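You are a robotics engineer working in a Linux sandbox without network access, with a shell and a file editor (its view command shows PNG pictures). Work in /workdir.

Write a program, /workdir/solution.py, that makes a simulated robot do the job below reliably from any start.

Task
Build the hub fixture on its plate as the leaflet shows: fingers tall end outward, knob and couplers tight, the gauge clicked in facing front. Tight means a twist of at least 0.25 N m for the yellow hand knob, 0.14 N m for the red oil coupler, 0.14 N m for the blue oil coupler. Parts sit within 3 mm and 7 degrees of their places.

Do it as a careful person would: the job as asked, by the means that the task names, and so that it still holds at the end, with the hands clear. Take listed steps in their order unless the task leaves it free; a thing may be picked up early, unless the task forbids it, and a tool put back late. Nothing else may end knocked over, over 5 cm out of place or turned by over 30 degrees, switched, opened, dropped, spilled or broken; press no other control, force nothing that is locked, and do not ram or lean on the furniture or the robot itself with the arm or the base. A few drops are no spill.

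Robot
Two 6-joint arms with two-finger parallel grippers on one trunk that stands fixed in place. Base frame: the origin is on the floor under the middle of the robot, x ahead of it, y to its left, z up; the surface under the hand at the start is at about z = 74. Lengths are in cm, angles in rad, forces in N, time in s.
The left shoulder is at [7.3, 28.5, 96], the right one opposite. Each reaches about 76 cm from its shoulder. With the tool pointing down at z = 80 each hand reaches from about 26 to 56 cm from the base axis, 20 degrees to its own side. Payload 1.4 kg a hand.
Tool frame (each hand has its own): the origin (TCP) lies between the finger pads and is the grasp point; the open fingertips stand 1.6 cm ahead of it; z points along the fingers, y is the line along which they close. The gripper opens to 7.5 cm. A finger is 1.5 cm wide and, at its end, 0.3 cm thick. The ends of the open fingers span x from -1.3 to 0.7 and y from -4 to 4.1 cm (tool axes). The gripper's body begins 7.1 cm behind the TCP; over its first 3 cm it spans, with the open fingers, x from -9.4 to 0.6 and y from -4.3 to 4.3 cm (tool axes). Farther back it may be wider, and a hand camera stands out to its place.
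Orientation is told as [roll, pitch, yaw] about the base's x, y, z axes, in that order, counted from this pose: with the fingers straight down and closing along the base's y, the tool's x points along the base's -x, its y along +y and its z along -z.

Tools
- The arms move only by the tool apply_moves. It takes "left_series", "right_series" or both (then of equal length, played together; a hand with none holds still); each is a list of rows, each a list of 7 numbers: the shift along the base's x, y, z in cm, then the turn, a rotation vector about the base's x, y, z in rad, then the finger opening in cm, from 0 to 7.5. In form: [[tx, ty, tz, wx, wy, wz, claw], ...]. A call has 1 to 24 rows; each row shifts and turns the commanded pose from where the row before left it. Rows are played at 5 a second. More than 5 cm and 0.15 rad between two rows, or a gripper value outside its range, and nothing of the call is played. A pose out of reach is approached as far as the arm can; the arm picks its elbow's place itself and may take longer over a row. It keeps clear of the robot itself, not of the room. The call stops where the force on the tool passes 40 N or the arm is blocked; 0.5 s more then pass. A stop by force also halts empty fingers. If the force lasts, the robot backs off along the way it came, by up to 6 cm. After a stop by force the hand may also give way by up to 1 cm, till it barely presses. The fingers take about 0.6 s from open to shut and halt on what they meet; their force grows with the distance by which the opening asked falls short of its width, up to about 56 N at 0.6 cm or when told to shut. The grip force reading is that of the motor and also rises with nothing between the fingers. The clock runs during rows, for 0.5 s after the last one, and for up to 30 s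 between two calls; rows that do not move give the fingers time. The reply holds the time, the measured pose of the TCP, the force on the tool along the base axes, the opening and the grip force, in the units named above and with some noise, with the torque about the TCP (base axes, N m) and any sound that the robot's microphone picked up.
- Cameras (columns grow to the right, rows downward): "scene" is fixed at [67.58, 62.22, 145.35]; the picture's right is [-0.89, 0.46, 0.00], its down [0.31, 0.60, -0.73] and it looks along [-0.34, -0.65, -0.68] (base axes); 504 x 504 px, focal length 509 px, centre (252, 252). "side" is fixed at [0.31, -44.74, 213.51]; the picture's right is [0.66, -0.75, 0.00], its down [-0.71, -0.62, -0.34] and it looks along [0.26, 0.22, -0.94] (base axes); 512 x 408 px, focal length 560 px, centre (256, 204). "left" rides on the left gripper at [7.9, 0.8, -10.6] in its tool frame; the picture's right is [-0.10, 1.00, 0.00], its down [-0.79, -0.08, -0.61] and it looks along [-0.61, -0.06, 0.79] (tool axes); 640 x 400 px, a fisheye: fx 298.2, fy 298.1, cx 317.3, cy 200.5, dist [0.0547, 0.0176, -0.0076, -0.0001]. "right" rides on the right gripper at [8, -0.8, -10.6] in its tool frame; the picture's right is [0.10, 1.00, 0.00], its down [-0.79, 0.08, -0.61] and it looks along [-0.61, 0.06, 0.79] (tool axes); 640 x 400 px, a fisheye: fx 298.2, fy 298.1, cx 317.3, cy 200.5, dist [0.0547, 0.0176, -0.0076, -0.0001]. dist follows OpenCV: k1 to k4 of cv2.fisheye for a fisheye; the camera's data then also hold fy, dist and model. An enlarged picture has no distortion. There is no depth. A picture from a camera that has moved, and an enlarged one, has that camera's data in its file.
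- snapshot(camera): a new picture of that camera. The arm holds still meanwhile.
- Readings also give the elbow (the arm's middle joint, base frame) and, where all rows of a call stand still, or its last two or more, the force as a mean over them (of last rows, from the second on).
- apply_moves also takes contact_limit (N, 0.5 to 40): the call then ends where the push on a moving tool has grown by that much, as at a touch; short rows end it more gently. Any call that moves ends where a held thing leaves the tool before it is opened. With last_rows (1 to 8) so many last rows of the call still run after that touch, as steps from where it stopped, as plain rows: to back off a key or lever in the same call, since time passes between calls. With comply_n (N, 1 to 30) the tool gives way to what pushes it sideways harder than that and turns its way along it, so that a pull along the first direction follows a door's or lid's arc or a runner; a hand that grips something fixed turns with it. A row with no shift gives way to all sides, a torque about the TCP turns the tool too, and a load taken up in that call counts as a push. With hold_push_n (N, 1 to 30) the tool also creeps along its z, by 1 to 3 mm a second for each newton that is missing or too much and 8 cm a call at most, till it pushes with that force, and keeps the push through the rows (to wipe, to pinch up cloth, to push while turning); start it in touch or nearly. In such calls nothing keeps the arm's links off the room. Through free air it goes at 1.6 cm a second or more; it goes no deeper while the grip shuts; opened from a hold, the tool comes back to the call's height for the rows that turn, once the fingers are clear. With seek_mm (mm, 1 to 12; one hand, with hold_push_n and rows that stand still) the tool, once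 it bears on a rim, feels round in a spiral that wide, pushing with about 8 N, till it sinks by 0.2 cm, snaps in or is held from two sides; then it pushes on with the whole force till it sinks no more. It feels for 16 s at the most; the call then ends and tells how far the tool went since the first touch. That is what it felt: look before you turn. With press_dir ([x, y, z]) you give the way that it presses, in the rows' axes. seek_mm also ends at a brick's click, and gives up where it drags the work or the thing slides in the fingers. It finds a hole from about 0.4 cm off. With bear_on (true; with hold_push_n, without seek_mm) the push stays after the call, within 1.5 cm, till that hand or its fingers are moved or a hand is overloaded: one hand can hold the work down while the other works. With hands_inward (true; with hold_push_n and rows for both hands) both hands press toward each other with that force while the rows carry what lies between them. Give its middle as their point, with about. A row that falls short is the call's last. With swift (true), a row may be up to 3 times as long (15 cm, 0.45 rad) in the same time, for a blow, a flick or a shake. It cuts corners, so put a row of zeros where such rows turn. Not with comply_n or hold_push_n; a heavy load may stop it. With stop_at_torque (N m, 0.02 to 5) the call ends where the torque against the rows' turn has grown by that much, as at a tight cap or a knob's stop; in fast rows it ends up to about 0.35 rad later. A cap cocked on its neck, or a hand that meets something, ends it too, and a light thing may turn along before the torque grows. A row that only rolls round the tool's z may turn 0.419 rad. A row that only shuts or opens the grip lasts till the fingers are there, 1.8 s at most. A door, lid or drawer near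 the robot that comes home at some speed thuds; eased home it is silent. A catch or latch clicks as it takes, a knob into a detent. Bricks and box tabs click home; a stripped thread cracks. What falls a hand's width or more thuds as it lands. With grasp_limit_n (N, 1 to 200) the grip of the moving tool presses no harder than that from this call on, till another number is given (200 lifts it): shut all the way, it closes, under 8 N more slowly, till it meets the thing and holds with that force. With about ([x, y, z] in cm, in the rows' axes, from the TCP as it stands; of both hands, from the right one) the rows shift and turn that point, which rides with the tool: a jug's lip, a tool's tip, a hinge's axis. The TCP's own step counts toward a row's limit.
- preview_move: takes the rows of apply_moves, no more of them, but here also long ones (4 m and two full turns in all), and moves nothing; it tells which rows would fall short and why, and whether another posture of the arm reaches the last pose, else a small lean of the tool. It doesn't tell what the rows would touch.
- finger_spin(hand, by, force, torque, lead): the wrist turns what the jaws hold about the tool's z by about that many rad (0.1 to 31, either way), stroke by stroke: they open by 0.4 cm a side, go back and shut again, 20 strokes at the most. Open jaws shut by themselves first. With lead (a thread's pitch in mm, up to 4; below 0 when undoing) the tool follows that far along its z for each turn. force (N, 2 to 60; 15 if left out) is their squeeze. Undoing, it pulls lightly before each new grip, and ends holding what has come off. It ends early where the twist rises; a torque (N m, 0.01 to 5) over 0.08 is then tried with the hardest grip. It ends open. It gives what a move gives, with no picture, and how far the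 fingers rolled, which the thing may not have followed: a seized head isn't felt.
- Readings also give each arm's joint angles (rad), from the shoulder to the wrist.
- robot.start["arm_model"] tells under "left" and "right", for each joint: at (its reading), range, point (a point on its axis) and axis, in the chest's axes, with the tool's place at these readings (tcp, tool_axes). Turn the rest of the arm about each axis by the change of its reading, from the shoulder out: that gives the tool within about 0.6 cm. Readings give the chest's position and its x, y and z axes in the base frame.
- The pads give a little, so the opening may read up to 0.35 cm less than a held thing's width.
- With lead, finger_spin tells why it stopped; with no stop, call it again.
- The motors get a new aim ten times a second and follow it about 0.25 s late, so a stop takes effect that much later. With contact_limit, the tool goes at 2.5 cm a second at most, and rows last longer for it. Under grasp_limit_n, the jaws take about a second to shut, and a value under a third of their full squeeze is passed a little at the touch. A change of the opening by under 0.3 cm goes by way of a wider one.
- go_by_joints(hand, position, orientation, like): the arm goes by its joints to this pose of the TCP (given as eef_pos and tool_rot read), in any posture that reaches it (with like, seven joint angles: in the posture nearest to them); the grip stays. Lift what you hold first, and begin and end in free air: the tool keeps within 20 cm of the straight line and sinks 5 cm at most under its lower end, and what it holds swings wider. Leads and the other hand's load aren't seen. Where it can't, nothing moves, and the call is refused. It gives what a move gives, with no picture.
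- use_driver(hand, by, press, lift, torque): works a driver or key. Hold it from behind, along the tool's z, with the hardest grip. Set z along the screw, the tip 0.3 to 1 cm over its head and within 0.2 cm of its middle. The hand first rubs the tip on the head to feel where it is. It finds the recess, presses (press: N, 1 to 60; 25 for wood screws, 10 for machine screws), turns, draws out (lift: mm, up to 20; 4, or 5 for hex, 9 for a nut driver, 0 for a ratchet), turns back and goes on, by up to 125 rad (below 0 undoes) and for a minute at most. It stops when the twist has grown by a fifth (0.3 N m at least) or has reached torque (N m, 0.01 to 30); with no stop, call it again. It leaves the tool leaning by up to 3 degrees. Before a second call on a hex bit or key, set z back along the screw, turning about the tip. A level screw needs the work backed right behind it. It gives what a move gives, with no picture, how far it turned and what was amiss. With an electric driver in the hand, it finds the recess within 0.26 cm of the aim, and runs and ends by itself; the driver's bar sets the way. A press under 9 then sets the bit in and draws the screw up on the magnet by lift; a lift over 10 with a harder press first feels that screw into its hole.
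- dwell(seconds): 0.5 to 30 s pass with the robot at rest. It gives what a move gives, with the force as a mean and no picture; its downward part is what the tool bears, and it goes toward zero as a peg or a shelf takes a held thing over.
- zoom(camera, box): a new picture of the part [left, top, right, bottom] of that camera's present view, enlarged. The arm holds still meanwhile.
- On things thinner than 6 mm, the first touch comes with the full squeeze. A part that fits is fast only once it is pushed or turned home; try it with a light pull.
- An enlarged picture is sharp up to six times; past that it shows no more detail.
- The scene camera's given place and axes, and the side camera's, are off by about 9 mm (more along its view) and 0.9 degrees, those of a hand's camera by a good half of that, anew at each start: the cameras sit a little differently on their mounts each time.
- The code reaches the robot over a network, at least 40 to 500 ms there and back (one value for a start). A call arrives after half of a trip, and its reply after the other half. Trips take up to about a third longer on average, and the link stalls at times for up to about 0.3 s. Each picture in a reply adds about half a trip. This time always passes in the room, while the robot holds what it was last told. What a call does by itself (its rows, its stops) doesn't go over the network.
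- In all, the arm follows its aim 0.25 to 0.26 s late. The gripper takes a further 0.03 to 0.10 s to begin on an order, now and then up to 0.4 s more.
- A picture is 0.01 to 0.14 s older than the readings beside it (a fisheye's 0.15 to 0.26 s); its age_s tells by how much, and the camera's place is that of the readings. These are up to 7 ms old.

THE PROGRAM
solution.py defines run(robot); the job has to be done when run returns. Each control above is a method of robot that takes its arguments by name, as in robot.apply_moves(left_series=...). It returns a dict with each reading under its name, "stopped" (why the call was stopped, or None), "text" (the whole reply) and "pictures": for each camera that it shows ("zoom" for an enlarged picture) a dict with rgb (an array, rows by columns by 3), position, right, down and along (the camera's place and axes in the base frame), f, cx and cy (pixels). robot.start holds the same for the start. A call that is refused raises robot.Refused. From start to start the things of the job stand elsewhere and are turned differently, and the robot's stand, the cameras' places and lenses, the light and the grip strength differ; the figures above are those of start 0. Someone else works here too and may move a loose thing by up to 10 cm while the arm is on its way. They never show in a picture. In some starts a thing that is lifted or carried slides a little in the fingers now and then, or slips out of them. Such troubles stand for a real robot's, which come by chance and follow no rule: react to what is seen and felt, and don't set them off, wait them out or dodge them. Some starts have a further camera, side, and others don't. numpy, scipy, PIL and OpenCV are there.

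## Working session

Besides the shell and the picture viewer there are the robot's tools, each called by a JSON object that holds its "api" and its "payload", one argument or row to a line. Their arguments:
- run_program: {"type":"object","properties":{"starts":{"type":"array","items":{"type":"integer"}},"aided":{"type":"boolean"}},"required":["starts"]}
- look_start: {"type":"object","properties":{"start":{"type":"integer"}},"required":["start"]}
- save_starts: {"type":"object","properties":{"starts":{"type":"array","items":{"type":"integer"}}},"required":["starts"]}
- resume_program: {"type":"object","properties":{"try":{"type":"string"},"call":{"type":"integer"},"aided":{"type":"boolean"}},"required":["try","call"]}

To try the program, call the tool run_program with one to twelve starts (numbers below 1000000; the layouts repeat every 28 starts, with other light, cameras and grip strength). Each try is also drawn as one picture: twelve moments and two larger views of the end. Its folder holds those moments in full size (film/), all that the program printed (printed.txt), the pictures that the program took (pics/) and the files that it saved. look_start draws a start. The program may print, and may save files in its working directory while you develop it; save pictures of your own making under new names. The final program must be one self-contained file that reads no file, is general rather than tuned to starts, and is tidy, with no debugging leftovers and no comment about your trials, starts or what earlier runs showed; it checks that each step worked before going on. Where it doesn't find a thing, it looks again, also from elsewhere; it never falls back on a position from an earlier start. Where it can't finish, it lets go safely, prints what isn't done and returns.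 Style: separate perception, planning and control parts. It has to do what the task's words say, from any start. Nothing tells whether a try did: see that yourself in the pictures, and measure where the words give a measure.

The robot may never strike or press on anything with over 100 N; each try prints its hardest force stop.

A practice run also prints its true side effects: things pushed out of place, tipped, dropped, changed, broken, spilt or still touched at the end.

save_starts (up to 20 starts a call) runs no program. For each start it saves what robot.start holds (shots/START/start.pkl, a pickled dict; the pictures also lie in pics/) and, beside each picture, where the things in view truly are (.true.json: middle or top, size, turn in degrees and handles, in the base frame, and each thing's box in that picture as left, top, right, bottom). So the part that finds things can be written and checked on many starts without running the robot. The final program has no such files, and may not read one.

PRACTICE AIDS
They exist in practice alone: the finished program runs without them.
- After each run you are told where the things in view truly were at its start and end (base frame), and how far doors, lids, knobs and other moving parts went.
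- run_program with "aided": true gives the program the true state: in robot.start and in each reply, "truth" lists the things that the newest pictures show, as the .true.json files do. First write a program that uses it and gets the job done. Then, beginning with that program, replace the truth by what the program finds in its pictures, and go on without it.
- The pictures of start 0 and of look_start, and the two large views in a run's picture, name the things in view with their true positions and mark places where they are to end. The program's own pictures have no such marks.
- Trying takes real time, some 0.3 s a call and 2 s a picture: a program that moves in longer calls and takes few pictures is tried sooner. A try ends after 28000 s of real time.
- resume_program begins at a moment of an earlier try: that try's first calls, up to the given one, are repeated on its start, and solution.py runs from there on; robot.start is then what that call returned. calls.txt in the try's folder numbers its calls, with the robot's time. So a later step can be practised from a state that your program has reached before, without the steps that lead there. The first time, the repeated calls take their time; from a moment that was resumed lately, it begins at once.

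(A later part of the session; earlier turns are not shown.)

```bash
cd /workdir; cat src/a_* src/b_*
```

```text
import collections
import functools
import itertools
import math

import cv2
import numpy as np
from scipy import ndimage
from scipy.spatial import ConvexHull
from scipy.spatial.transform import Rotation

# =============================================================================
# Geometry (lengths in cm, angles in rad, poses as 4 x 4 matrices)
# =============================================================================

UP = np.array([0.0, 0.0, 1.0])
DEG = math.pi / 180


def pose(position=(0, 0, 0), rotation=None):
    out = np.eye(4)
    out[:3, 3] = position
    if rotation is not None:
        out[:3, :3] = rotation
    return out


def inverse(frame):
    return pose(-frame[:3, :3].T @ frame[:3, 3], frame[:3, :3].T)


def carry(frame, points):
    return np.asarray(points, float) @ frame[:3, :3].T + frame[:3, 3]


def turn(vector):
    return cv2.Rodrigues(np.asarray(vector, float).reshape(3, 1))[0]


def turn_vector(rotation):
    return Rotation.from_matrix(rotation).as_rotvec()


def about_x(angle):
    cos, sin = math.cos(angle), math.sin(angle)
    return np.array([(1, 0, 0), (0, cos, -sin), (0, sin, cos)])


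def about_y(angle):
    cos, sin = math.cos(angle), math.sin(angle)
    return np.array([(cos, 0, sin), (0, 1, 0), (-sin, 0, cos)])


def about_z(angle):
    cos, sin = math.cos(angle), math.sin(angle)
    return np.array([(cos, -sin, 0), (sin, cos, 0), (0, 0, 1)])


def upright(x, y, z, yaw=0.0):
    return pose((x, y, z), about_z(yaw))


def yaw_of(frame):
    return math.atan2(frame[1, 0] - frame[0, 1], frame[0, 0] + frame[1, 1])


def lean_of(frame):
    return math.acos(np.clip(frame[2, 2], -1, 1))


def wrap(angle, period=2 * math.pi):
    return (angle + period / 2) % period - period / 2


def unit(vector):
    return vector / np.maximum(np.linalg.norm(vector, axis=-1, keepdims=True), 1e-12)


def twist(step):
    return pose(step[:3], turn(step[3:]))


def twist_of(frame):
    return np.r_[frame[:3, 3], turn_vector(frame[:3, :3])]


def blend(first, second, share):
    swing = turn_vector(second[:3, :3] @ first[:3, :3].T)
    return pose(first[:3, 3] + share * (second[:3, 3] - first[:3, 3]),
                turn(share * swing) @ first[:3, :3])


def turned(frame, rotation, pivot):
    return pose(pivot + rotation @ (frame[:3, 3] - pivot), rotation @ frame[:3, :3])


def shifted(frame, offset):
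    return pose(frame[:3, 3] + offset, frame[:3, :3])


def outside_box(columns, low, high):
    """How far each point, given as a column, lies outside a box."""
    return np.maximum(low[:, None] - columns, columns - high[:, None]).max(axis=0)


class Solid:
    """A convex body, given by its corners."""

    def __init__(self, corners):
        self.corners = np.asarray(corners, float)
        hull = ConvexHull(self.corners)
        planes = np.unique(hull.equations.round(5), axis=0)
        self.normals, self.offsets, self.facets = planes[:, :3], planes[:, 3], self.corners[hull.simplices]
        self.low, self.high, self.volume = self.corners.min(axis=0), self.corners.max(axis=0), hull.volume

    @property
    def centroid(self):
        inner = self.corners.mean(axis=0)
        volumes = np.abs(np.linalg.det(self.facets - inner))
        return np.average((self.facets.sum(axis=1) + inner) / 4, axis=0, weights=volumes)

    def skin(self, spacing):
        """Points all over the surface."""
        count = math.ceil(np.ptp(self.corners, axis=0).max() / spacing)
        shares = np.array([(a, b, count - a - b) for a in range(count + 1) for b in range(count + 1 - a)]) / count
        points = np.vstack([self.corners, (shares @ self.facets).reshape(-1, 3)])
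        return points[np.unique(np.round(points / (0.8 * spacing)), axis=0, return_index=True)[1]]

    def outline(self):
        """The corners and, on a large body, points between them."""
        size = (self.high - self.low).max()
        return self.corners if size < 5 else self.skin(size / 8)

    def distance(self, points):
        """A lower bound of the distance of each point, negative inside."""
        return (self.normals @ points.T + self.offsets[:, None]).max(axis=0)

    def hides(self, eye, points, margin):
        """Which points lie behind the body, grown by the margin, as seen from the eye."""
        height = (self.normals @ eye + self.offsets - margin)[:, None]
        slope = self.normals @ (points - eye).T
        if ((height > 0) & (height + slope > 0)).all(axis=1).any():
            return np.zeros(len(points), bool)
        with np.errstate(divide="ignore", invalid="ignore"):
            share = -height / slope
        enter = np.where(slope < 0, share, 0).max(axis=0)
        leave = np.where(slope >= 0, share, 1).min(axis=0)
        return np.maximum(enter, 0) < np.minimum(leave, 1)


class Shape:
    """The visible edges of a thing and the convex bodies that it is made of."""

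    def __init__(self, spacing):
        self.spacing = spacing
        self.points, self.tangents = np.zeros((0, 3)), np.zeros((0, 3))
        self.walls, self.solids = [], []

    def count(self, length):
        return max(2, round(length / self.spacing))

    def line(self, start, end):
        start, end = np.asarray(start, float), np.asarray(end, float)
        count = self.count(np.linalg.norm(end - start))
        shares = (np.arange(count)[:, None] + 1) / (count + 1)
        self.points = np.vstack([self.points, start + shares * (end - start)])
        self.tangents = np.vstack([self.tangents, np.tile(unit(end - start), (count, 1))])
        return self

    def loop(self, corners):
        for start, end in zip(corners, np.roll(corners, 1, axis=0)):
            self.line(start, end)
        return self

    def ring(self, radius, z, frame=np.eye(4)):
        angles = np.linspace(0, 2 * math.pi, max(14, self.count(6.3 * radius)), endpoint=False)
        cos, sin = np.cos(angles), np.sin(angles)
        self.points = np.vstack([self.points, carry(frame, np.c_[radius * cos, radius * sin, z + 0 * cos])])
        self.tangents = np.vstack([self.tangents, np.c_[-sin, cos, 0 * cos] @ frame[:3, :3].T])
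        return self

    def prism(self, first, second):
        first, second = np.asarray(first, float), np.asarray(second, float)
        self.loop(first).loop(second)
        for start, end in zip(first, second):
            self.line(start, end)
        self.solids.append(Solid(np.vstack([first, second])))
        return self

    def box(self, x0, x1, y0, y1, z0, z1):
        outline = [(x0, y0), (x1, y0), (x1, y1), (x0, y1)]
        return self.prism([(x, y, z0) for x, y in outline], [(x, y, z1) for x, y in outline])

    def lathe(self, *profile, frame=np.eye(4), rims=True, walls=True):
        """A convex round body about the z axis of the frame, from (radius, z) pairs going upward."""
        angles = np.linspace(0, 2 * math.pi, 24, endpoint=False)
        self.solids.append(Solid(carry(frame, [(radius * math.cos(angle), radius * math.sin(angle), z)
                                               for radius, z in profile for angle in angles])))
        for (low_radius, low), (high_radius, high) in zip(profile, profile[1:]):
            if walls and high - low > 0.3:
                count = self.count(high - low)
                shares = (np.arange(count) + 1) / (count + 1)
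                self.walls.append((frame, low_radius + shares * (high_radius - low_radius),
                                   low + shares * (high - low), (high_radius - low_radius) / (high - low)))
        for radius, z in profile if rims else ():
            self.ring(radius, z, frame)
        return self

    def add(self, shape, frame):
        """Take in another shape that stands in this frame."""
        self.points = np.vstack([self.points, carry(frame, shape.points)])
        self.tangents = np.vstack([self.tangents, shape.tangents @ frame[:3, :3].T])
        self.walls += [(frame @ wall[0], *wall[1:]) for wall in shape.walls]
        self.solids += [Solid(carry(frame, solid.corners)) for solid in shape.solids]
        return self

    def edges(self, eye):
        """Points and directions of the edges and outlines, and which of them the eye sees."""
        points, tangents = [self.points], [self.tangents]
        for frame, radii, heights, taper in self.walls:
            x, y, z = carry(inverse(frame), eye)
            touch = (radii[0] + taper * (z - heights[0])) / max(math.hypot(x, y), 1e-6)
            for sign in (1, -1):
                angle = math.atan2(y, x) + sign * math.acos(min(1.0, max(-1.0, touch)))
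                cos, sin = math.cos(angle), math.sin(angle)
                inward = 1.0 if abs(touch) < 1 else 0.5
                points.append(carry(frame, np.c_[inward * radii * cos, inward * radii * sin, heights]))
                tangents.append(np.tile(frame[:3, :3] @ unit(np.array([taper * cos, taper * sin, 1])), (len(radii), 1)))
        points, tangents = np.vstack(points), np.vstack(tangents)
        return points, tangents, ~self.hides(eye, points, -0.012)

    def hides(self, eye, points, margin):
        hidden = np.zeros(len(points), bool)
        for solid in self.solids:
            hidden |= solid.hides(eye, points, margin)
        return hidden

    def room(self, columns, wanted, enough):
        """The least distance that is left beyond what each point (a column) wants, or enough if that is less."""
        for solid in self.solids:
            near = outside_box(columns, solid.low, solid.high) < wanted + enough
            if near.any():
                enough = min(enough, (solid.distance(columns[:, near].T) - wanted[near]).min())
        return enough

    def corners(self):
        return np.vstack([solid.corners for solid in self.solids])


# =============================================================================
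# Models: the hand, the bench, the fixture and its parts
# =============================================================================

TABLE_Z, STAND_EDGE = 74.0, 16.0
OPEN = 7.5
PLATE_THICKNESS, MANIFOLD_HEIGHT, STUD_HEIGHT, RACK_HEIGHT = 2.0, 2.5, 9.4, 2.0
DISC_HEIGHT, BOSS_HEIGHT, POCKET_DEPTH, POCKET_MIDDLE = 1.6, 3.2, 1.0, 4.59
DOWEL_HOLES = [(2.105, -5.081), (-2.105, 5.081)]
PIN_HOLES = [(5.081, 2.105), (-5.081, -2.105)]
PORTS = {"red coupler": (-5.8, -14.5), "blue coupler": (0.0, -14.5), "gauge": (5.8, -14.5)}
RACK_SEATS = {"red coupler": 6.1, "blue coupler": 0.0, "gauge": -6.1}


def finger_outline(gap):
    """The edges of both of the gripper's fingers that stand out in the hand's camera."""
    shape = Shape(0.17)
    for sign in (1, -1):
        tip, knee, root, inner_tip, heel, back = (np.array([x, sign * (y + gap / 2), z]) for x, y, z in (
            (0.532, 0.268, 1.642), (0.508, 0.78, -1.127), (0.573, 2.46, -5.267),
            (0.321, 0.015, 1.806), (-1.29, -0.021, 0.844), (-4.426, 0.18, -2.721)))
        for start, end in ((tip, knee), (knee, root), (inner_tip, heel), (heel, back), (tip, inner_tip)):
            shape.line(0.92 * start + 0.08 * end, 0.08 * start + 0.92 * end)
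    return shape


@functools.lru_cache(maxsize=96)
def hand_shape(gap):
    """Fingers, gripper body and wrist in the tool frame."""
    shape = Shape(1.0)
    sections = [(1.8, 0.1, 0.5, 0.27), (0.84, -1.3, 0.55, 0.43), (-1.13, -3.05, 0.55, 0.8),
                (-2.72, -4.45, 0.57, 1.45), (-4.9, -7.4, 0.6, 2.35), (-5.6, -9.4, 0.6, 2.5), (-7.1, -9.4, 0.6, 2.5)]
    for sign in (1, -1):
        loops = [[(back, sign * gap / 2, z), (front, sign * gap / 2, z), (front, sign * (gap / 2 + thick), z),
                  (back, sign * (gap / 2 + thick), z)] for z, back, front, thick in sections]
        for lower, upper in zip(loops, loops[1:]):
            shape.prism(lower, upper)
    shape.box(-9.4, 0.6, -4.3, 4.3, -8.7, -6.9).box(-9.0, -4.4, -3.5, 3.5, -11.3, -8.7)
    return shape.lathe((3.0, -19.0), (3.0, -8.7), frame=pose((-4.4, 0, 0)))


@functools.lru_cache(maxsize=64)
def hand_skin(gap):
    """Points on the hand and its camera, and the room that each of them should keep."""
    side = [(8.75, -9.8), (10.3, -11.8), (8.45, -13.2), (6.95, -11.2)]
    camera = Shape(1.0).prism(*([(x, y, z) for x, z in side] for y in (-2.1, 2.1))).box(-1.5, 7.5, -1.3, 1.3, -12.4, -11.2)
    points = np.vstack([solid.skin(0.35 if solid.corners[:, 2].min() > -3 else 0.8)
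                        for solid in hand_shape(gap).solids + camera.solids])
    if gap <= 1.5:
        points = np.vstack([points, points[np.abs(points[:, 1] - gap / 2) < 0.01] * (1, 0, 1)])
    return points, np.interp(np.linalg.norm(points, axis=1), (2.5, 7, 14), (0.1, 0.3, 0.7))


def plate_shape():
    """The origin is the foot of the stud, x points away from the robot."""
    shape = Shape(0.4).box(-8.5, 8.5, -17, 9, -PLATE_THICKNESS, 0).box(-8, 8, -16.5, -12.5, 0, MANIFOLD_HEIGHT)
    shape.lathe((0.493, 0), (0.493, STUD_HEIGHT), rims=False).ring(0.395, STUD_HEIGHT)
    for x, y in DOWEL_HOLES:
        shape.ring(0.64, 0, upright(x, y, 0))
    for x, y in itertools.product((-7.3, 7.3), (-10, 7.8)):
        shape.ring(0.215, 0.125, upright(x, y, 0))
    for name, (x, y) in PORTS.items():
        for radius in (0.51,) if name == "gauge" else (0.52, 1.5, 1.82):
            shape.ring(radius, MANIFOLD_HEIGHT, upright(x, y, 0))
    return shape


def rack_shape(half_width, half_length, height, screws, holes=()):
    shape = Shape(0.4).box(-half_width, half_width, -half_length, half_length, 0, height)
    for sign in (1, -1):
        shape.ring(0.215, height + 0.12, upright(0, sign * screws, 0))
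        for y in holes:
            shape.ring(0.54, height, upright(0, sign * y, 0))
    return shape


def bar_shape(section, half_length):
    """A long bar along y, in pieces that stay convex in a fisheye's picture."""
    shape, cuts = Shape(5.0), np.linspace(-half_length, half_length, math.ceil(half_length / 7) + 1)
    for ends in zip(cuts, cuts[1:]):
        shape.prism(*([(x, y, z) for x, z in section] for y in ends))
    return shape


def stand_shape():
    """The robot's own beam with the two shoulders on it, in the base frame."""
    shape = bar_shape([(-20, 80.5), (STAND_EDGE, 80.5), (STAND_EDGE, 86), (-20, 86)], 42.5)
    for y in (-30, 30):
        shape.lathe((5.8, 86), (5.8, 104), frame=pose((6, y, 0)))
    return shape


def leaflet_shape(half_width):
    """The origin is the middle of its front edge."""
    return bar_shape([(0, 0), (13.5, 26.5), (19, 0)], half_width)


def body_shape():
    shape = Shape(0.25).lathe((6.71, 0), (6.8, 0.09), (6.8, DISC_HEIGHT - 0.09), (6.71, DISC_HEIGHT))
    shape.lathe((2.4, DISC_HEIGHT), (2.4, BOSS_HEIGHT - 0.08), (2.32, BOSS_HEIGHT)).ring(1.54, BOSS_HEIGHT)
    for index in range(8):
        shape.loop(carry(upright(0, 0, DISC_HEIGHT, index * 45 * DEG),
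                         [(2.98, -0.625, 0), (6.2, -0.625, 0), (6.2, 0.625, 0), (2.98, 0.625, 0)]))
    for holes, radius in ((DOWEL_HOLES, 0.63), (PIN_HOLES, 0.54)):
        for x, y in holes:
            shape.ring(radius, DISC_HEIGHT, upright(x, y, 0))
    return shape


def finger_shape():
    """The tall end lies toward +x."""
    side = [(-1.55, 0), (1.55, 0), (1.55, 3.4), (0.48, 3.4), (-1.55, 1.52)]
    return Shape(0.14).prism(*([(x, y, z) for x, z in side] for y in (-0.59, 0.59)))


def knob_shape():
    corners = [(radius * math.cos(angle), radius * math.sin(angle)) for lobe in range(8)
               for radius, angle in ((2.075, (45 * lobe - 7.5) * DEG), (2.075, (45 * lobe + 7.5) * DEG),
                                     (1.975, (45 * lobe + 22.5) * DEG))]
    shape = Shape(0.15).lathe((0.9, 0), (0.9, 0.4), rims=False).lathe((1.99, 0.4), (1.99, 1.8), rims=False)
    return shape.ring(0.54, 1.8).loop([(x, y, 0.4) for x, y in corners]).loop([(x, y, 1.8) for x, y in corners])


def coupler_shape():
    """The origin lies under the hexagon; the threaded stem hangs below it."""
    shape = Shape(0.13).lathe((1.19, 0.85), (1.19, 2.68), (1.09, 2.78)).lathe((0.58, 2.78), (0.58, 3.6))
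    return shape.lathe((1.25, 0), (1.25, 0.85), rims=False, walls=False).lathe((0.48, -0.9), (0.48, 0))


def gauge_shape():
    """The origin lies under the brass neck, the dial faces -x."""
    case = pose((0, 0, 4.1), about_y(math.pi / 2))
    shape = Shape(0.18).lathe((2.38, -1.05), (2.48, -0.95), (2.48, 0.9), (2.38, 1.0), frame=case)
    shape.ring(2.19, -1.05, case).ring(0.21, -1.08, case)
    return shape.lathe((0.85, 0), (0.85, 1.8), rims=False).ring(0.85, 0).lathe((0.48, -1.2), (0.48, 0))


ROUND, FULL = 0.0, 2 * math.pi
CLOSINGS = np.array([(0.0, 1.0, 0.0), (1.0, 0.0, 0.0)])


class Kind:
    """A sort of part: its shape, the turn about z after which it is the same again, and how it is held.

    The pads close along its y or, across that, along its x, and find it so wide. Each purchase tells at which x
    they take it when it stands, down to which z they reach, and what that costs.
    """

    def __init__(self, name, shape, colour, period, widths, purchases, force, weight=0.3, flips=False, mirrors=False):
        self.name, self.shape, self.colour, self.period = name, shape, colour, period
        self.widths, self.purchases, self.force, self.flips, self.mirrors = widths, purchases, force, flips, mirrors
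        self.weight, corners = weight, shape.corners
        self.radius, self.height = np.linalg.norm(corners[:, :2], axis=1).max(), corners[:, 2].max()
        self.middle = np.array([0, 0, self.height / 2])
        self.skin = np.vstack([solid.skin(0.8) for solid in shape.solids])
        self.balance = np.average([solid.centroid for solid in shape.solids], axis=0,
                                  weights=[solid.volume for solid in shape.solids])

    def coloured(self, frame):
        """The corners of what shows the part's own colour; polished sides mirror the table instead."""
        corners = carry(frame, self.shape.corners)
        return corners[corners[:, 2] > corners[:, 2].mean()] if self.mirrors else corners

    def tipped(self, across, degrees):
        """The pose on the ground, with the middle over the origin, when it is tipped about a line of closing."""
        tip = turn(degrees * DEG * CLOSINGS[across])
        return pose((*-(tip @ self.middle)[:2], -(self.shape.corners @ tip[2]).min()), tip)

    def basins(self):
        """Each way to rest: the line and the degrees of its tip, and how far it may be off and still sink back."""
        basins = []
        for across in (0, 1) if self.period == FULL else (0,):
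            heights = [carry(self.tipped(across, degrees), self.balance)[2] for degrees in range(360)]
            for degrees in range(-140 if self.period == FULL else 0, 91 if self.flips or self.period == FULL else 181):
                back, forth = (next(step for step in range(360) if heights[(degrees + sign * (step + 1)) % 360]
                                    <= heights[(degrees + sign * step) % 360]) for sign in (-1, 1))
                if back and forth and (back + forth > 20 or not degrees):
                    basins.append((across, degrees, -back, forth))
        return basins

    def rests(self, standing):
        """Poses in which it can stand as it is to be fitted, or else rest otherwise, with its middle over the origin."""
        for across, degrees, _, _ in self.basins:
            if standing == (degrees == 0) and (degrees or not across):
                period = self.period if degrees % 180 == 0 else math.pi if self.flips else FULL
                for yaw in np.arange(0, max(period, 0.01), min(20 * DEG, 0.8 / self.radius)):
                    yield upright(0, 0, 0, yaw) @ self.tipped(across, degrees)

    def settled(self, frame, level):
        """The rest on this level that is nearest to a pose."""
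        rest = max((self.tipped(*basin[:2]) for basin in self.basins), key=lambda rest: rest[2, :3] @ frame[2, :3])
        return upright(*carry(frame, self.middle)[:2], level, yaw_of(frame @ inverse(rest))) @ rest

    @functools.lru_cache(maxsize=None)
    def face(self, across):
        """The points of its middle plane at which it has its full width between the pads."""
        steps = np.arange(-3, 7, 0.125)
        points = np.array([side * CLOSINGS[1 - across] + z * UP for side in steps for z in steps])
        half = (np.ptp(self.shape.corners @ CLOSINGS[across]) / 2 - 0.075) * CLOSINGS[across]
        inside = [np.min([solid.distance(points + sign * half) for solid in self.shape.solids], axis=0) < 0
                  for sign in (1, -1)]
        return points[inside[0] & inside[1]]


DOWEL = Kind("dowel", Shape(0.1).lathe((0.48, 0), (0.6, 0.12), (0.6, 2.68), (0.48, 2.8)),
             "steel", ROUND, (1.2, 1.2), [(0, 1.62, 0), (0, 2.1, 1.2)], 30, flips=True, mirrors=True)
BODY = Kind("body", body_shape(), "steel", math.pi, (4.8, 4.8), [(0, 1.85, 0)], 200, 6.0)
FINGER = Kind("finger", finger_shape(), "mauve", FULL, (1.18, 3.1), [(0.4, 1.35, 0), (0.9, 2.0, 0.35), (1.0, 2.4, 0.7)], 30, 0.7)
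PIN = Kind("pin", Shape(0.12).lathe((0.4, 0), (0.48, 0.08), (0.48, 0.87))
           .lathe((0.6, 0.87), (0.695, 0.97), (0.695, 3.58), (0.575, 3.7)),
           "yellow", ROUND, (1.39, 1.39), [(0, 1.9, 0), (0, 2.6, 0.6)], 30)
SPRING = Kind("spring", Shape(0.1).lathe((0.85, 0), (0.85, 2.2)).ring(0.555, 2.2),
              "red", ROUND, (1.7, 1.7), [(0, 1.15, 0), (0.35, 1.15, 0.8), (-0.35, 1.15, 0.8)], 15, flips=True)
COLLET = Kind("collet", Shape(0.16).lathe((1.49, 0), (1.49, 0.88)).lathe((2.3, 0.88), (2.3, 3.4)).ring(1.025, 3.4),
              "steel", ROUND, (4.6, 4.6), [(0, 1.7, 0)], 30, 1.5, mirrors=True)
CONE = Kind("cone", Shape(0.15).lathe((0.9, 0), (1.9, 1.15), (1.9, 2.05), (1.4, 2.4)).ring(0.59, 2.4),
            "black", ROUND, (3.8, 3.8), [(0, 1.15, 0)], 25, 0.8, mirrors=True)
KNOB = Kind("knob", knob_shape(), "yellow", 45 * DEG, (4.13, 4.13), [(0, 0.35, 0)], 200)
RED_COUPLER = Kind("red coupler", coupler_shape(), "red", ROUND, (2.5, 2.5), [(0, 0.9, 0)], 200, 0.7)
BLUE_COUPLER = Kind("blue coupler", coupler_shape(), "blue", ROUND, (2.5, 2.5), [(0, 0.9, 0)], 200, 0.7)
GAUGE = Kind("gauge", gauge_shape(), "steel", FULL, (4.96, 2.05), [(0, 3.1, 0)], 200, 1.5)

PLATE = plate_shape()
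RACK = rack_shape(1.6, 9.35, RACK_HEIGHT, 8.2)
SPARE_RACK = rack_shape(1.8, 9.55, 1.5, 8.75, (2.25, 6.75))
LEAFLET = leaflet_shape(20.7)
STAND = stand_shape()
BENCH_PLAN = {"rack": (RACK, -14.85, -25.55), "spare rack": (SPARE_RACK, -15.55, 0.75),
              "leaflet": (leaflet_shape(38), 15, 0)}
TABLE_SPAN = np.array([(-23.4, -68.0), (45.5, 60.5)])


DOWEL_DEPTH, PIN_DEPTH, RECESS_FLOOR = 1.4, 0.9, 2.4
SEATS = {
    DOWEL: [pose((x, y, -DOWEL_DEPTH)) for x, y in DOWEL_HOLES],
    BODY: [pose()],
    FINGER: [upright(0, 0, DISC_HEIGHT - POCKET_DEPTH, index * 45 * DEG) @ pose((POCKET_MIDDLE, 0, 0))
             for index in (0, 1, 7, 2, 6, 3, 5, 4)],
    PIN: [pose((x, y, DISC_HEIGHT - PIN_DEPTH)) for x, y in PIN_HOLES],
    SPRING: [pose((0, 0, RECESS_FLOOR))],
    COLLET: [pose((0, 0, RECESS_FLOOR))],
    CONE: [pose((0, 0, 4.7))],
    KNOB: [pose((0, 0, 7.1))],
    **{kind: [pose((*PORTS[kind.name], MANIFOLD_HEIGHT))] for kind in (RED_COUPLER, BLUE_COUPLER, GAUGE)}}
RIMS = {DOWEL: [DOWEL_DEPTH], BODY: [STUD_HEIGHT, 2.8 - DOWEL_DEPTH], FINGER: [POCKET_DEPTH], PIN: [PIN_DEPTH],
        SPRING: [STUD_HEIGHT - RECESS_FLOOR], COLLET: [STUD_HEIGHT - RECESS_FLOOR, SPRING.height, BOSS_HEIGHT - RECESS_FLOOR],
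        CONE: [STUD_HEIGHT - 4.7], KNOB: [STUD_HEIGHT - 7.1], RED_COUPLER: [0.9], BLUE_COUPLER: [0.9], GAUGE: [1.2]}
TIGHT, PITCH = {KNOB: 0.25, RED_COUPLER: 0.14, BLUE_COUPLER: 0.14}, 0.15
COUNTS = {kind: len(seats) for kind, seats in SEATS.items()}
```

```bash
cd /workdir; cat src/e_* src/f_*
```

```text
# =============================================================================
# The scene as far as it is known
# =============================================================================

class Thing:
    """A shape at its place in the room.

    A part also has a kind and a history: whether it has just been confirmed from above, the grips that have failed
    on it, the tool poses that did not get round it, and the spots where it was put down.
    """

    def __init__(self, shape, frame, kind=None):
        self.shape, self.kind, self.fitted, self.confirmed = shape, kind, False, False
        self.failed, self.blocked, self.landings = [], [], []
        self.move(frame)

    def distrust(self, grip, tool):
        """What it costs to try again something like that which has failed."""
        return (0.8 * sum(np.abs(failed - grip.tool).max() < 0.3 for failed in self.failed)
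                + 1.0 * sum(abs(blocked[:3, 1] @ tool[:3, 1]) > 0.85 and np.linalg.norm((blocked - tool)[:3, 3]) < 4
                            for blocked in self.blocked))

    def move(self, frame):
        corners = carry(frame, self.shape.corners)
        self.frame, self.back, self.low, self.high = frame, inverse(frame), corners.min(axis=0), corners.max(axis=0)

    @property
    def middle(self):
        return (self.low + self.high) / 2


class Scene:
    def __init__(self):
        self.fixed, self.parts = {"stand": Thing(STAND, np.eye(4))}, []

    @property
    def plate(self):
        return self.fixed["plate"].frame

    def set_plate(self, frame):
        """Put the plate at this pose, and the things around it where they belong on the bench."""
        self.fixed["plate"] = Thing(PLATE, frame)
        for name, (shape, x, y) in BENCH_PLAN.items():
            self.fixed[name] = Thing(shape, frame @ pose((x, y, -PLATE_THICKNESS)))

    def things(self, skip=()):
        return [thing for thing in [*self.fixed.values(), *self.parts] if thing not in skip]

    def assembly(self, frame):
        """The plate and the fitted parts as one shape in this frame, and the things that do not belong to it."""
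        shape, members = Shape(1.0), [self.fixed["plate"]] + [part for part in self.parts if part.fitted]
        for member in members:
            shape.add(member.shape, inverse(frame) @ member.frame)
        return shape, self.outlines(members + [self.fixed["stand"]])

    def grown(self, last):
        """The fixed things, and the fixture as it will be when all parts up to this kind are in."""
        scene, kinds = Scene(), list(SEATS)
        scene.fixed = self.fixed
        scene.parts = [Thing(kind.shape, seat) for kind in kinds[:kinds.index(last) + 1] for seat in self.plate @ SEATS[kind]]
        return scene

    def open_seats(self, kind):
        taken = [part.frame[:3, 3] for part in self.parts if part.kind is kind and part.fitted]
        return [seat for seat in self.plate @ SEATS[kind]
                if all(np.linalg.norm(seat[:3, 3] - place) > 1 for place in taken)]

    def level_at(self, view, pixel):
        """The height of the flat surface on which a part rests that shows at this pixel."""
        others = [part for part in self.parts if part.kind is not BODY or not part.fitted]
        others += [self.fixed["stand"], self.fixed["leaflet"]]
        for level in TABLE_Z + np.array([PLATE_THICKNESS + MANIFOLD_HEIGHT, PLATE_THICKNESS + DISC_HEIGHT, RACK_HEIGHT, 1.5]):
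            below = view.on_level(pixel, level + 0.7) - 0.8 * UP
            if self.room(below[None], np.zeros(1), others) < 0:
                return level
        return TABLE_Z

    def spitted(self, frame):
        """How far a part in this pose must rise to come well off the stud; zero if it is not on it."""
        x, y, z = carry(inverse(self.plate), frame[:3, 3])
        return STUD_HEIGHT + 1.5 - z if math.hypot(x, y) < 1.5 else 0.0

    def rack_seat(self, name):
        return self.fixed["rack"].frame @ pose((0, RACK_SEATS[name], RACK_HEIGHT))

    def loose(self, kind):
        return [part for part in self.parts if part.kind is kind and not part.fitted]

    def room(self, points, wanted, skip=(), enough=2.0):
        """The least distance from the points to anything, less what each wants; at most enough."""
        columns, things = np.ascontiguousarray(points.T), self.things(skip)
        low, high = (columns - wanted).min(axis=1), (columns + wanted).max(axis=1)
        room = min(enough, low[2] - TABLE_Z)
        lows, highs = np.array([thing.low for thing in things]), np.array([thing.high for thing in things])
        for thing in itertools.compress(things, np.maximum(lows - high, low - highs).max(axis=1) < room):
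            near = outside_box(columns, thing.low, thing.high) < wanted + room
            if near.any():
                room = thing.shape.room(thing.back[:3, :3] @ columns[:, near] + thing.back[:3, 3:], wanted[near], room)
        return room

    def outlines(self, skip=()):
        return [(thing.shape, thing.frame) for thing in self.things(skip)]

    def on_table(self, points, margin):
        local = carry(inverse(self.plate), points)[..., :2]
        return ((local > TABLE_SPAN[0] + margin) & (local < TABLE_SPAN[1] - margin)).all(axis=-1)

    def screens(self, view, point, skip=(), width=3.0):
        """The things that may stand between a camera and what lies within width of a point."""
        eye = view.frame[:3, 3]
        line = np.linspace(point, eye, 25)
        return [(thing.shape, thing.frame) for thing in self.things([*skip, self.fixed["stand"]])
                if np.maximum(thing.low - line, line - thing.high).max(axis=1).min() < width]

    def has_place_for(self, kind, frame):
        core = carry(frame, kind.balance + 0.6 * (kind.skin - kind.balance))
        return self.room(core, np.zeros(len(core))) > 0

    def admit(self, part):
        """Take in a part unless something else is in its place."""
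        if self.has_place_for(part.kind, part.frame):
            self.parts.append(part)

    def hidden(self, eye, points, skip=(), margin=0.1):
        hidden = np.zeros(len(points), bool)
        for thing in self.things(skip):
            hidden |= thing.shape.hides(carry(thing.back, eye), carry(thing.back, points), margin)
        return hidden


# =============================================================================
# Perception: finding the plate and the parts
# =============================================================================

def table_hues(view, earlier):
    """The table's colour in this camera, if the picture shows enough of it."""
    hues = view.hues[:, ::3, ::3]
    teal = (hues[0] > 0.18) & (np.abs(hues[1]) < 0.3) & (hues[2] > 3.8)
    return np.median(hues[:, teal], axis=1) if teal.mean() > 0.2 else earlier


def find_plate(view):
    """Fit the plate where a grey patch of its size lies amid the table's colour; gives the best fit."""
    step, best = 0.5, Fit(None)
    grid = np.stack(np.meshgrid(np.arange(10, 90, step), np.arange(-60, 50, step), indexing="ij"), axis=-1)
    pixels = view.project(np.dstack([grid, np.full(grid.shape[:2], TABLE_Z + PLATE_THICKNESS)]))
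    paint = np.where(view.cover([], 3), 0, view.paint("steel") - view.paint("table"))
    plan = view.sample(paint.astype(np.float32), pixels) * view.inside(pixels)
    inner, outer = (cv2.boxFilter(plan, -1, (round(width / step), round(depth / step)), normalize=False)
                    for depth, width in ((17, 26), (24, 33)))
    scores = 2 * inner - outer
    middle = grid[np.unravel_index(scores.argmax(), scores.shape)]
    for yaw in (0, -0.1, 0.1):
        guess = upright(*middle, TABLE_Z + PLATE_THICKNESS, yaw) @ pose((0, 4, 0))
        fit = fit_shape(view, PLATE, slide_shape(view, PLATE, guess, 2.5)[0], [2, 2, 2, 0.06, 0.06, 0.1],
                        (16, 12, 8, 4, 3))
        best = max(best, fit, key=lambda fit: fit.support)
    return best


def measure_mount(view, tool):
    """Learn from the gripper's fingers in the picture how the camera sits on the hand."""
    view.screens, linkage = [], view.linkage
    fit = fit_shape(view, finger_outline(view.gap), tool, [0.6] * 3 + [0.008] * 3, (40, 24, 16, 8, 4, 3))
    note(view, "mount", [(finger_outline(view.gap), fit.frame)], fit.support)  #D
    if fit.support > 0.6:
        mount = inverse(fit.frame) @ view.frame
        slopes = np.stack([twist_of(mount @ twist(-step) @ inverse(mount)) for step in 1e-4 * np.eye(6)], 1) / 1e-4
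        linkage.mount_seen = twist_of(inverse(linkage.told_mount) @ mount)
        linkage.mount_information = 0.3 * slopes.T @ fit.information @ slopes


def stiffness_in(frame, spreads):
    """A prior for a twist in this frame, from spreads along and about the axes that the frame is given in."""
    axes = np.kron(np.eye(2), frame[:3, :3])
    return axes.T @ np.diag(np.array(spreads) ** -2.0) @ axes


def level_stiffness(frame, shift, height, lean, yaw):
    return stiffness_in(frame, [shift, shift, height, lean, lean, yaw])


def reaches_for(view, point, distance):
    """How far in pixels to look for edges, round by round, when a shape may be off by the distance."""
    return [reach for reach in (48, 24, 12, 6) if reach < distance * view.scale_at(point)] + [4, 3]


def shown_share(view, kind, frame, others):
    """How much of a part's upper half neither the hand nor the other things hide."""
    points = carry(inverse(view.frame) @ frame, kind.skin[kind.skin[:, 2] >= kind.middle[2]])
    return np.mean(view.inside(view.pixels(points)) & ~view.screened(points, others, 0.0))


def fit_held(view, kind, held, ray, others=()):
    """Fit a part between the pads.

    It may sit farther along the ray on which it was seen, have slid down, or have swung about the line of closing.
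    """
    tool, best, most = view.linkage.tool(view.joints), None, -np.inf
    stiffness = stiffness_in(held, [1, 1, 1, 0.006, 0.025, 0.01])
    doubts = np.vstack([0.06 * np.eye(3), 0.1 * (tool @ held)[2, :3], 0.35 * ray @ held[:3, :3]])
    stiffness[:3, :3] = np.linalg.inv(doubts.T @ doubts)
    starts = [(0, deep) for deep in (0, 0.35, -0.35, 0.7)] + [(slide, 0) for slide in (0.2, -0.2, 0.4, -0.4, 0.65, 0.9)]
    for swing in (0, -0.15, 0.15, -0.3, 0.3):
        for slide, deep in starts:
            prior = shifted(tool @ turned(held, about_y(swing), TIP), -slide * UP)
            fit = fit_shape(view, kind.shape, shifted(prior, deep * tool[:3, :3] @ ray), stiffness, others=others, prior=prior)
            worth = fit.support - 0.12 * abs(slide) - 0.1 * abs(deep) - 0.15 * bool(swing)
            if worth > most:
                best, most = fit, worth
        if most > 0.6:
            break
    return best


def lookalikes(scene, colour, skip=()):
    """The known things that may show this colour."""
    vivid = colour in ("yellow", "red", "blue", "pink")
    return [(thing.shape, thing.frame) for thing in scene.things(skip) if not vivid or thing is scene.fixed.get("leaflet")
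            or thing.kind and colour in (thing.kind.colour, {GAUGE: "yellow", FINGER: "pink"}.get(thing.kind))]


def unexplained(view, scene, colour, skip=()):
    """The paint of a colour, undecided where the hand or a known thing that may have this colour is."""
    margin = round(max(3, 0.35 * view.scale_at(view.on_level(view.centre, TABLE_Z))))
    return np.where(view.cover(lookalikes(scene, colour, skip), margin), np.float32(0.5), view.paint(colour))


Match = collections.namedtuple("Match", "score support kind frame")
NO_MATCH = Match(0.0, 0.0, None, None)


def by_score(match):
    return match.score


def match_part(view, scene, kind, guesses, radius, paint, skip=()):
    """Fit the best few of the guessed resting poses, and judge them by edges and colour from 0 to 1."""
    others = scene.screens(view, guesses[0][:3, 3], skip, kind.radius + radius)
    slid = sorted((slide_shape(view, kind.shape, guess, radius, others, True, paint, kind.coloured(guess))
                   for guess in guesses), key=lambda entry: -entry[1])
    best, reaches = NO_MATCH, reaches_for(view, guesses[0][:3, 3], 0.45)
    telling = (paint != 0.5).astype(np.float32)
    for guess, _ in slid[:4]:
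        spin = 0.001 if kind.period == ROUND and abs(guess[2, 2]) > 0.99 else 0.15
        fit = fit_shape(view, kind.shape, guess, level_stiffness(guess, 0.3, 0.03, 0.003, spin), reaches, others)
        shown = min(1.0, fit.count / (0.3 * len(kind.shape.points)))
        (inside, around), decided = (filling(view, image, kind.coloured(fit.frame))[:, 0] for image in (paint, telling))
        score = shown * (fit.support + inside - around) / (1 + max(0.2, decided.mean()))
        best = max(best, Match(score, shown * fit.support, kind, fit.frame), key=by_score)
    return best._replace(frame=turn_by_holes(view, best.frame)) if best.kind is BODY else best


def rematch(view, scene, part):
    """Match a known part near where it was."""
    return match_part(view, scene, part.kind, [part.frame], 1.3, unexplained(view, scene, part.kind.colour, [part]), [part])


def match_anew(view, scene, part, match):
    """This match of a known part, or a clearly better one that finds it turned or fallen."""
    if match.score > 0.78:
        return match
    other = identify(view, scene, view.project(part.middle), [part.kind], [part])
    log("  other", match.score, other.score, lean_of(other.frame) / DEG if other.kind else 0)  #D
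    return other if other.score > match.score + (0.02 if rests_alike(other, part) else 0.08) else match


def rests_alike(match, part):
    return match.kind is not None and match.frame[2, :3] @ part.frame[2, :3] > 0.95


def hole_at(view, frame, hole):
    """How much darker a spot of the body's top is than what is round it, and the radius of the dark patch."""
    radii, angles = np.arange(0.025, 0.9, 0.05), np.arange(24) * 15 * DEG
    rings = np.dstack([hole + radii[:, None, None] * np.c_[np.cos(angles), np.sin(angles)], np.full((18, 24), DISC_HEIGHT)])
    points, eye = carry(inverse(view.frame) @ frame, rings), carry(inverse(frame), view.frame[:3, 3])
    pixels = view.pixels(points)
    if (not view.inside(pixels).all() or view.screened(points[-1]).any()
            or BODY.shape.hides(eye, rings[-1] + 0.15 * UP, 0.1).any()):
        return None
    reds = view.sample(view.tone, pixels)[..., 0]
    around, core = np.median(reds[-2:]), np.median(reds[4:8])
    return around - core, 0.4 + 0.05 * (reds[8:15] < (around + core) / 2).mean(axis=1).sum()


def turn_by_holes(view, frame):
    """The body's pockets look alike after each eighth of a turn; its wide dowel holes and its pin holes tell which."""
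    def evidence(candidate):
        holes = zip((1, 1, -1, -1), (hole_at(view, candidate, hole) for hole in DOWEL_HOLES + PIN_HOLES))
        return sum(0.3 + sign * (hole[1] - 0.54) if hole[0] > 0.12 else -0.3 for sign, hole in holes if hole)

    turns = [frame @ upright(0, 0, 0, eighths * 45 * DEG) for eighths in (0, 1, -1, 2)]
    log("holes", [round(float(evidence(each)), 3) for each in turns])  #D
    return max(turns, key=lambda candidate: evidence(candidate) + 0.04 * (candidate is turns[0]))


def rests_at(view, scene, pixel, kind, standing):
    """The resting poses of a kind whose middle shows at the pixel."""
    if standing and kind.name in RACK_SEATS:
        seat = scene.rack_seat(kind.name)
        if np.linalg.norm(view.on_level(pixel, carry(seat, kind.middle)[2]) - carry(seat, kind.middle)) < 2.5:
            return [seat]
    level = scene.level_at(view, pixel)
    return [shifted(rest, (*view.on_level(pixel, level + carry(rest, kind.middle)[2])[:2], level))
            for rest in kind.rests(standing)]


def seeds(view, scene, colour, free, reach):
    """The innermost pixel and the area in cm2 of each patch of a colour in the free part of the picture."""
    paint = (view.paint(colour) > 0.7) & free
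    _, labels, stats, _ = cv2.connectedComponentsWithStats(paint.astype(np.uint8))
    depth = cv2.distanceTransform(np.pad(paint, 1).astype(np.uint8), cv2.DIST_L2, 3)[1:-1, 1:-1]
    for index in np.flatnonzero(stats[1:, cv2.CC_STAT_AREA] >= 12) + 1:
        left, top, width, height, area = stats[index]
        window = np.s_[top:top + height, left:left + width]
        inner = np.where(labels[window] == index, depth[window], 0)
        rows, columns = np.nonzero(inner >= 0.8 * inner.max())
        pixel = np.array([left + columns[len(rows) // 2], top + rows[len(rows) // 2]], float)
        point = view.on_level(pixel, TABLE_Z + 2)
        if (inner.max() > 1.5 and view.inside(pixel, 6) and scene.on_table(point, 0.3)
                and np.linalg.norm(point - view.frame[:3, 3]) < reach):
            yield pixel, area / view.scale_at(point) ** 2


def identify(view, scene, pixel, kinds, skip=()):
    """The kind and the resting pose that explain the patch at this pixel best."""
    paint, best = unexplained(view, scene, kinds[0].colour, skip), NO_MATCH
    for standing, kind in itertools.product((True, False), kinds):
        if standing or best.score < 0.78:
            rests = rests_at(view, scene, pixel, kind, standing)
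            match = match_part(view, scene, kind, rests, 0.6 * kind.radius + 1.0, paint, skip)
            best = max(best, match._replace(score=match.score - 0.05 * (not standing)), key=by_score)
    return best


def strange_patches(view, scene, kinds, reach):
    """Patches within reach of the camera that nothing known explains, each with the kinds that it may be of."""
    for colour in ("yellow", "red", "blue", "mauve", "black", "steel"):
        telltale = "pink" if colour == "mauve" else colour
        if any(kind.colour == colour for kind in kinds):
            free = ~view.cover(lookalikes(scene, telltale), 4)
            for pixel, area in sorted(seeds(view, scene, telltale, free, reach), key=lambda seed: -seed[1]):
                if not view.cover(lookalikes(scene, telltale), 3)[int(pixel[1]), int(pixel[0])]:
                    yield pixel, [kind for kind in kinds if kind.colour == colour
                                  and 0.25 * kind.radius ** 2 < area < 5 * kind.radius * max(kind.radius, kind.height)]


def find_leaflet(views, scene):
    """The leaflet's pose, from where behind the plate no view shows bare table."""
    step = 0.5
    grid = np.stack(np.meshgrid(np.arange(0, 50, step), np.arange(-60, 60, step), indexing="ij"), axis=-1)
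    points = carry(scene.plate, np.dstack([grid, np.full(grid.shape[:2], -PLATE_THICKNESS)]))
    bare = np.zeros(grid.shape[:2], np.float32)
    for view in views:
        pixels = view.project(points)
        near = view.inside(pixels) & (np.linalg.norm(points - view.frame[:3, 3], axis=2) < 60)
        bare += near * view.sample(view.paint("table"), pixels)
        view.forget()
    bare, best = np.minimum(bare / 2, 1), (-np.inf, None)
    rim = np.array([(0, y, -1, 0) for y in range(-20, 21)]
                   + [(x, 20.5 * sign, 0, sign) for x in range(1, 14) for sign in (1, -1)])
    spots = grid[16:60, 60:180].reshape(-1, 2)
    for yaw in np.arange(-24, 25, 2) * DEG:
        inner, outer = ((spots[:, None] + (rim[:, :2] + side * rim[:, 2:]) @ about_z(yaw)[:2, :2].T - grid[0, 0]) / step
                        for side in (-0.8, 0.8))
        scores = (View.sample(bare, outer[..., ::-1]) - View.sample(bare, inner[..., ::-1])).mean(axis=1)
        best = max(best, (scores.max(), upright(*spots[scores.argmax()], -PLATE_THICKNESS, yaw)),
                   key=lambda entry: entry[0])
    log("leaflet", best[0], best[1][:2, 3], yaw_of(best[1]) / DEG)  #D
    return scene.plate @ best[1] if best[0] > 0.4 else None
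```

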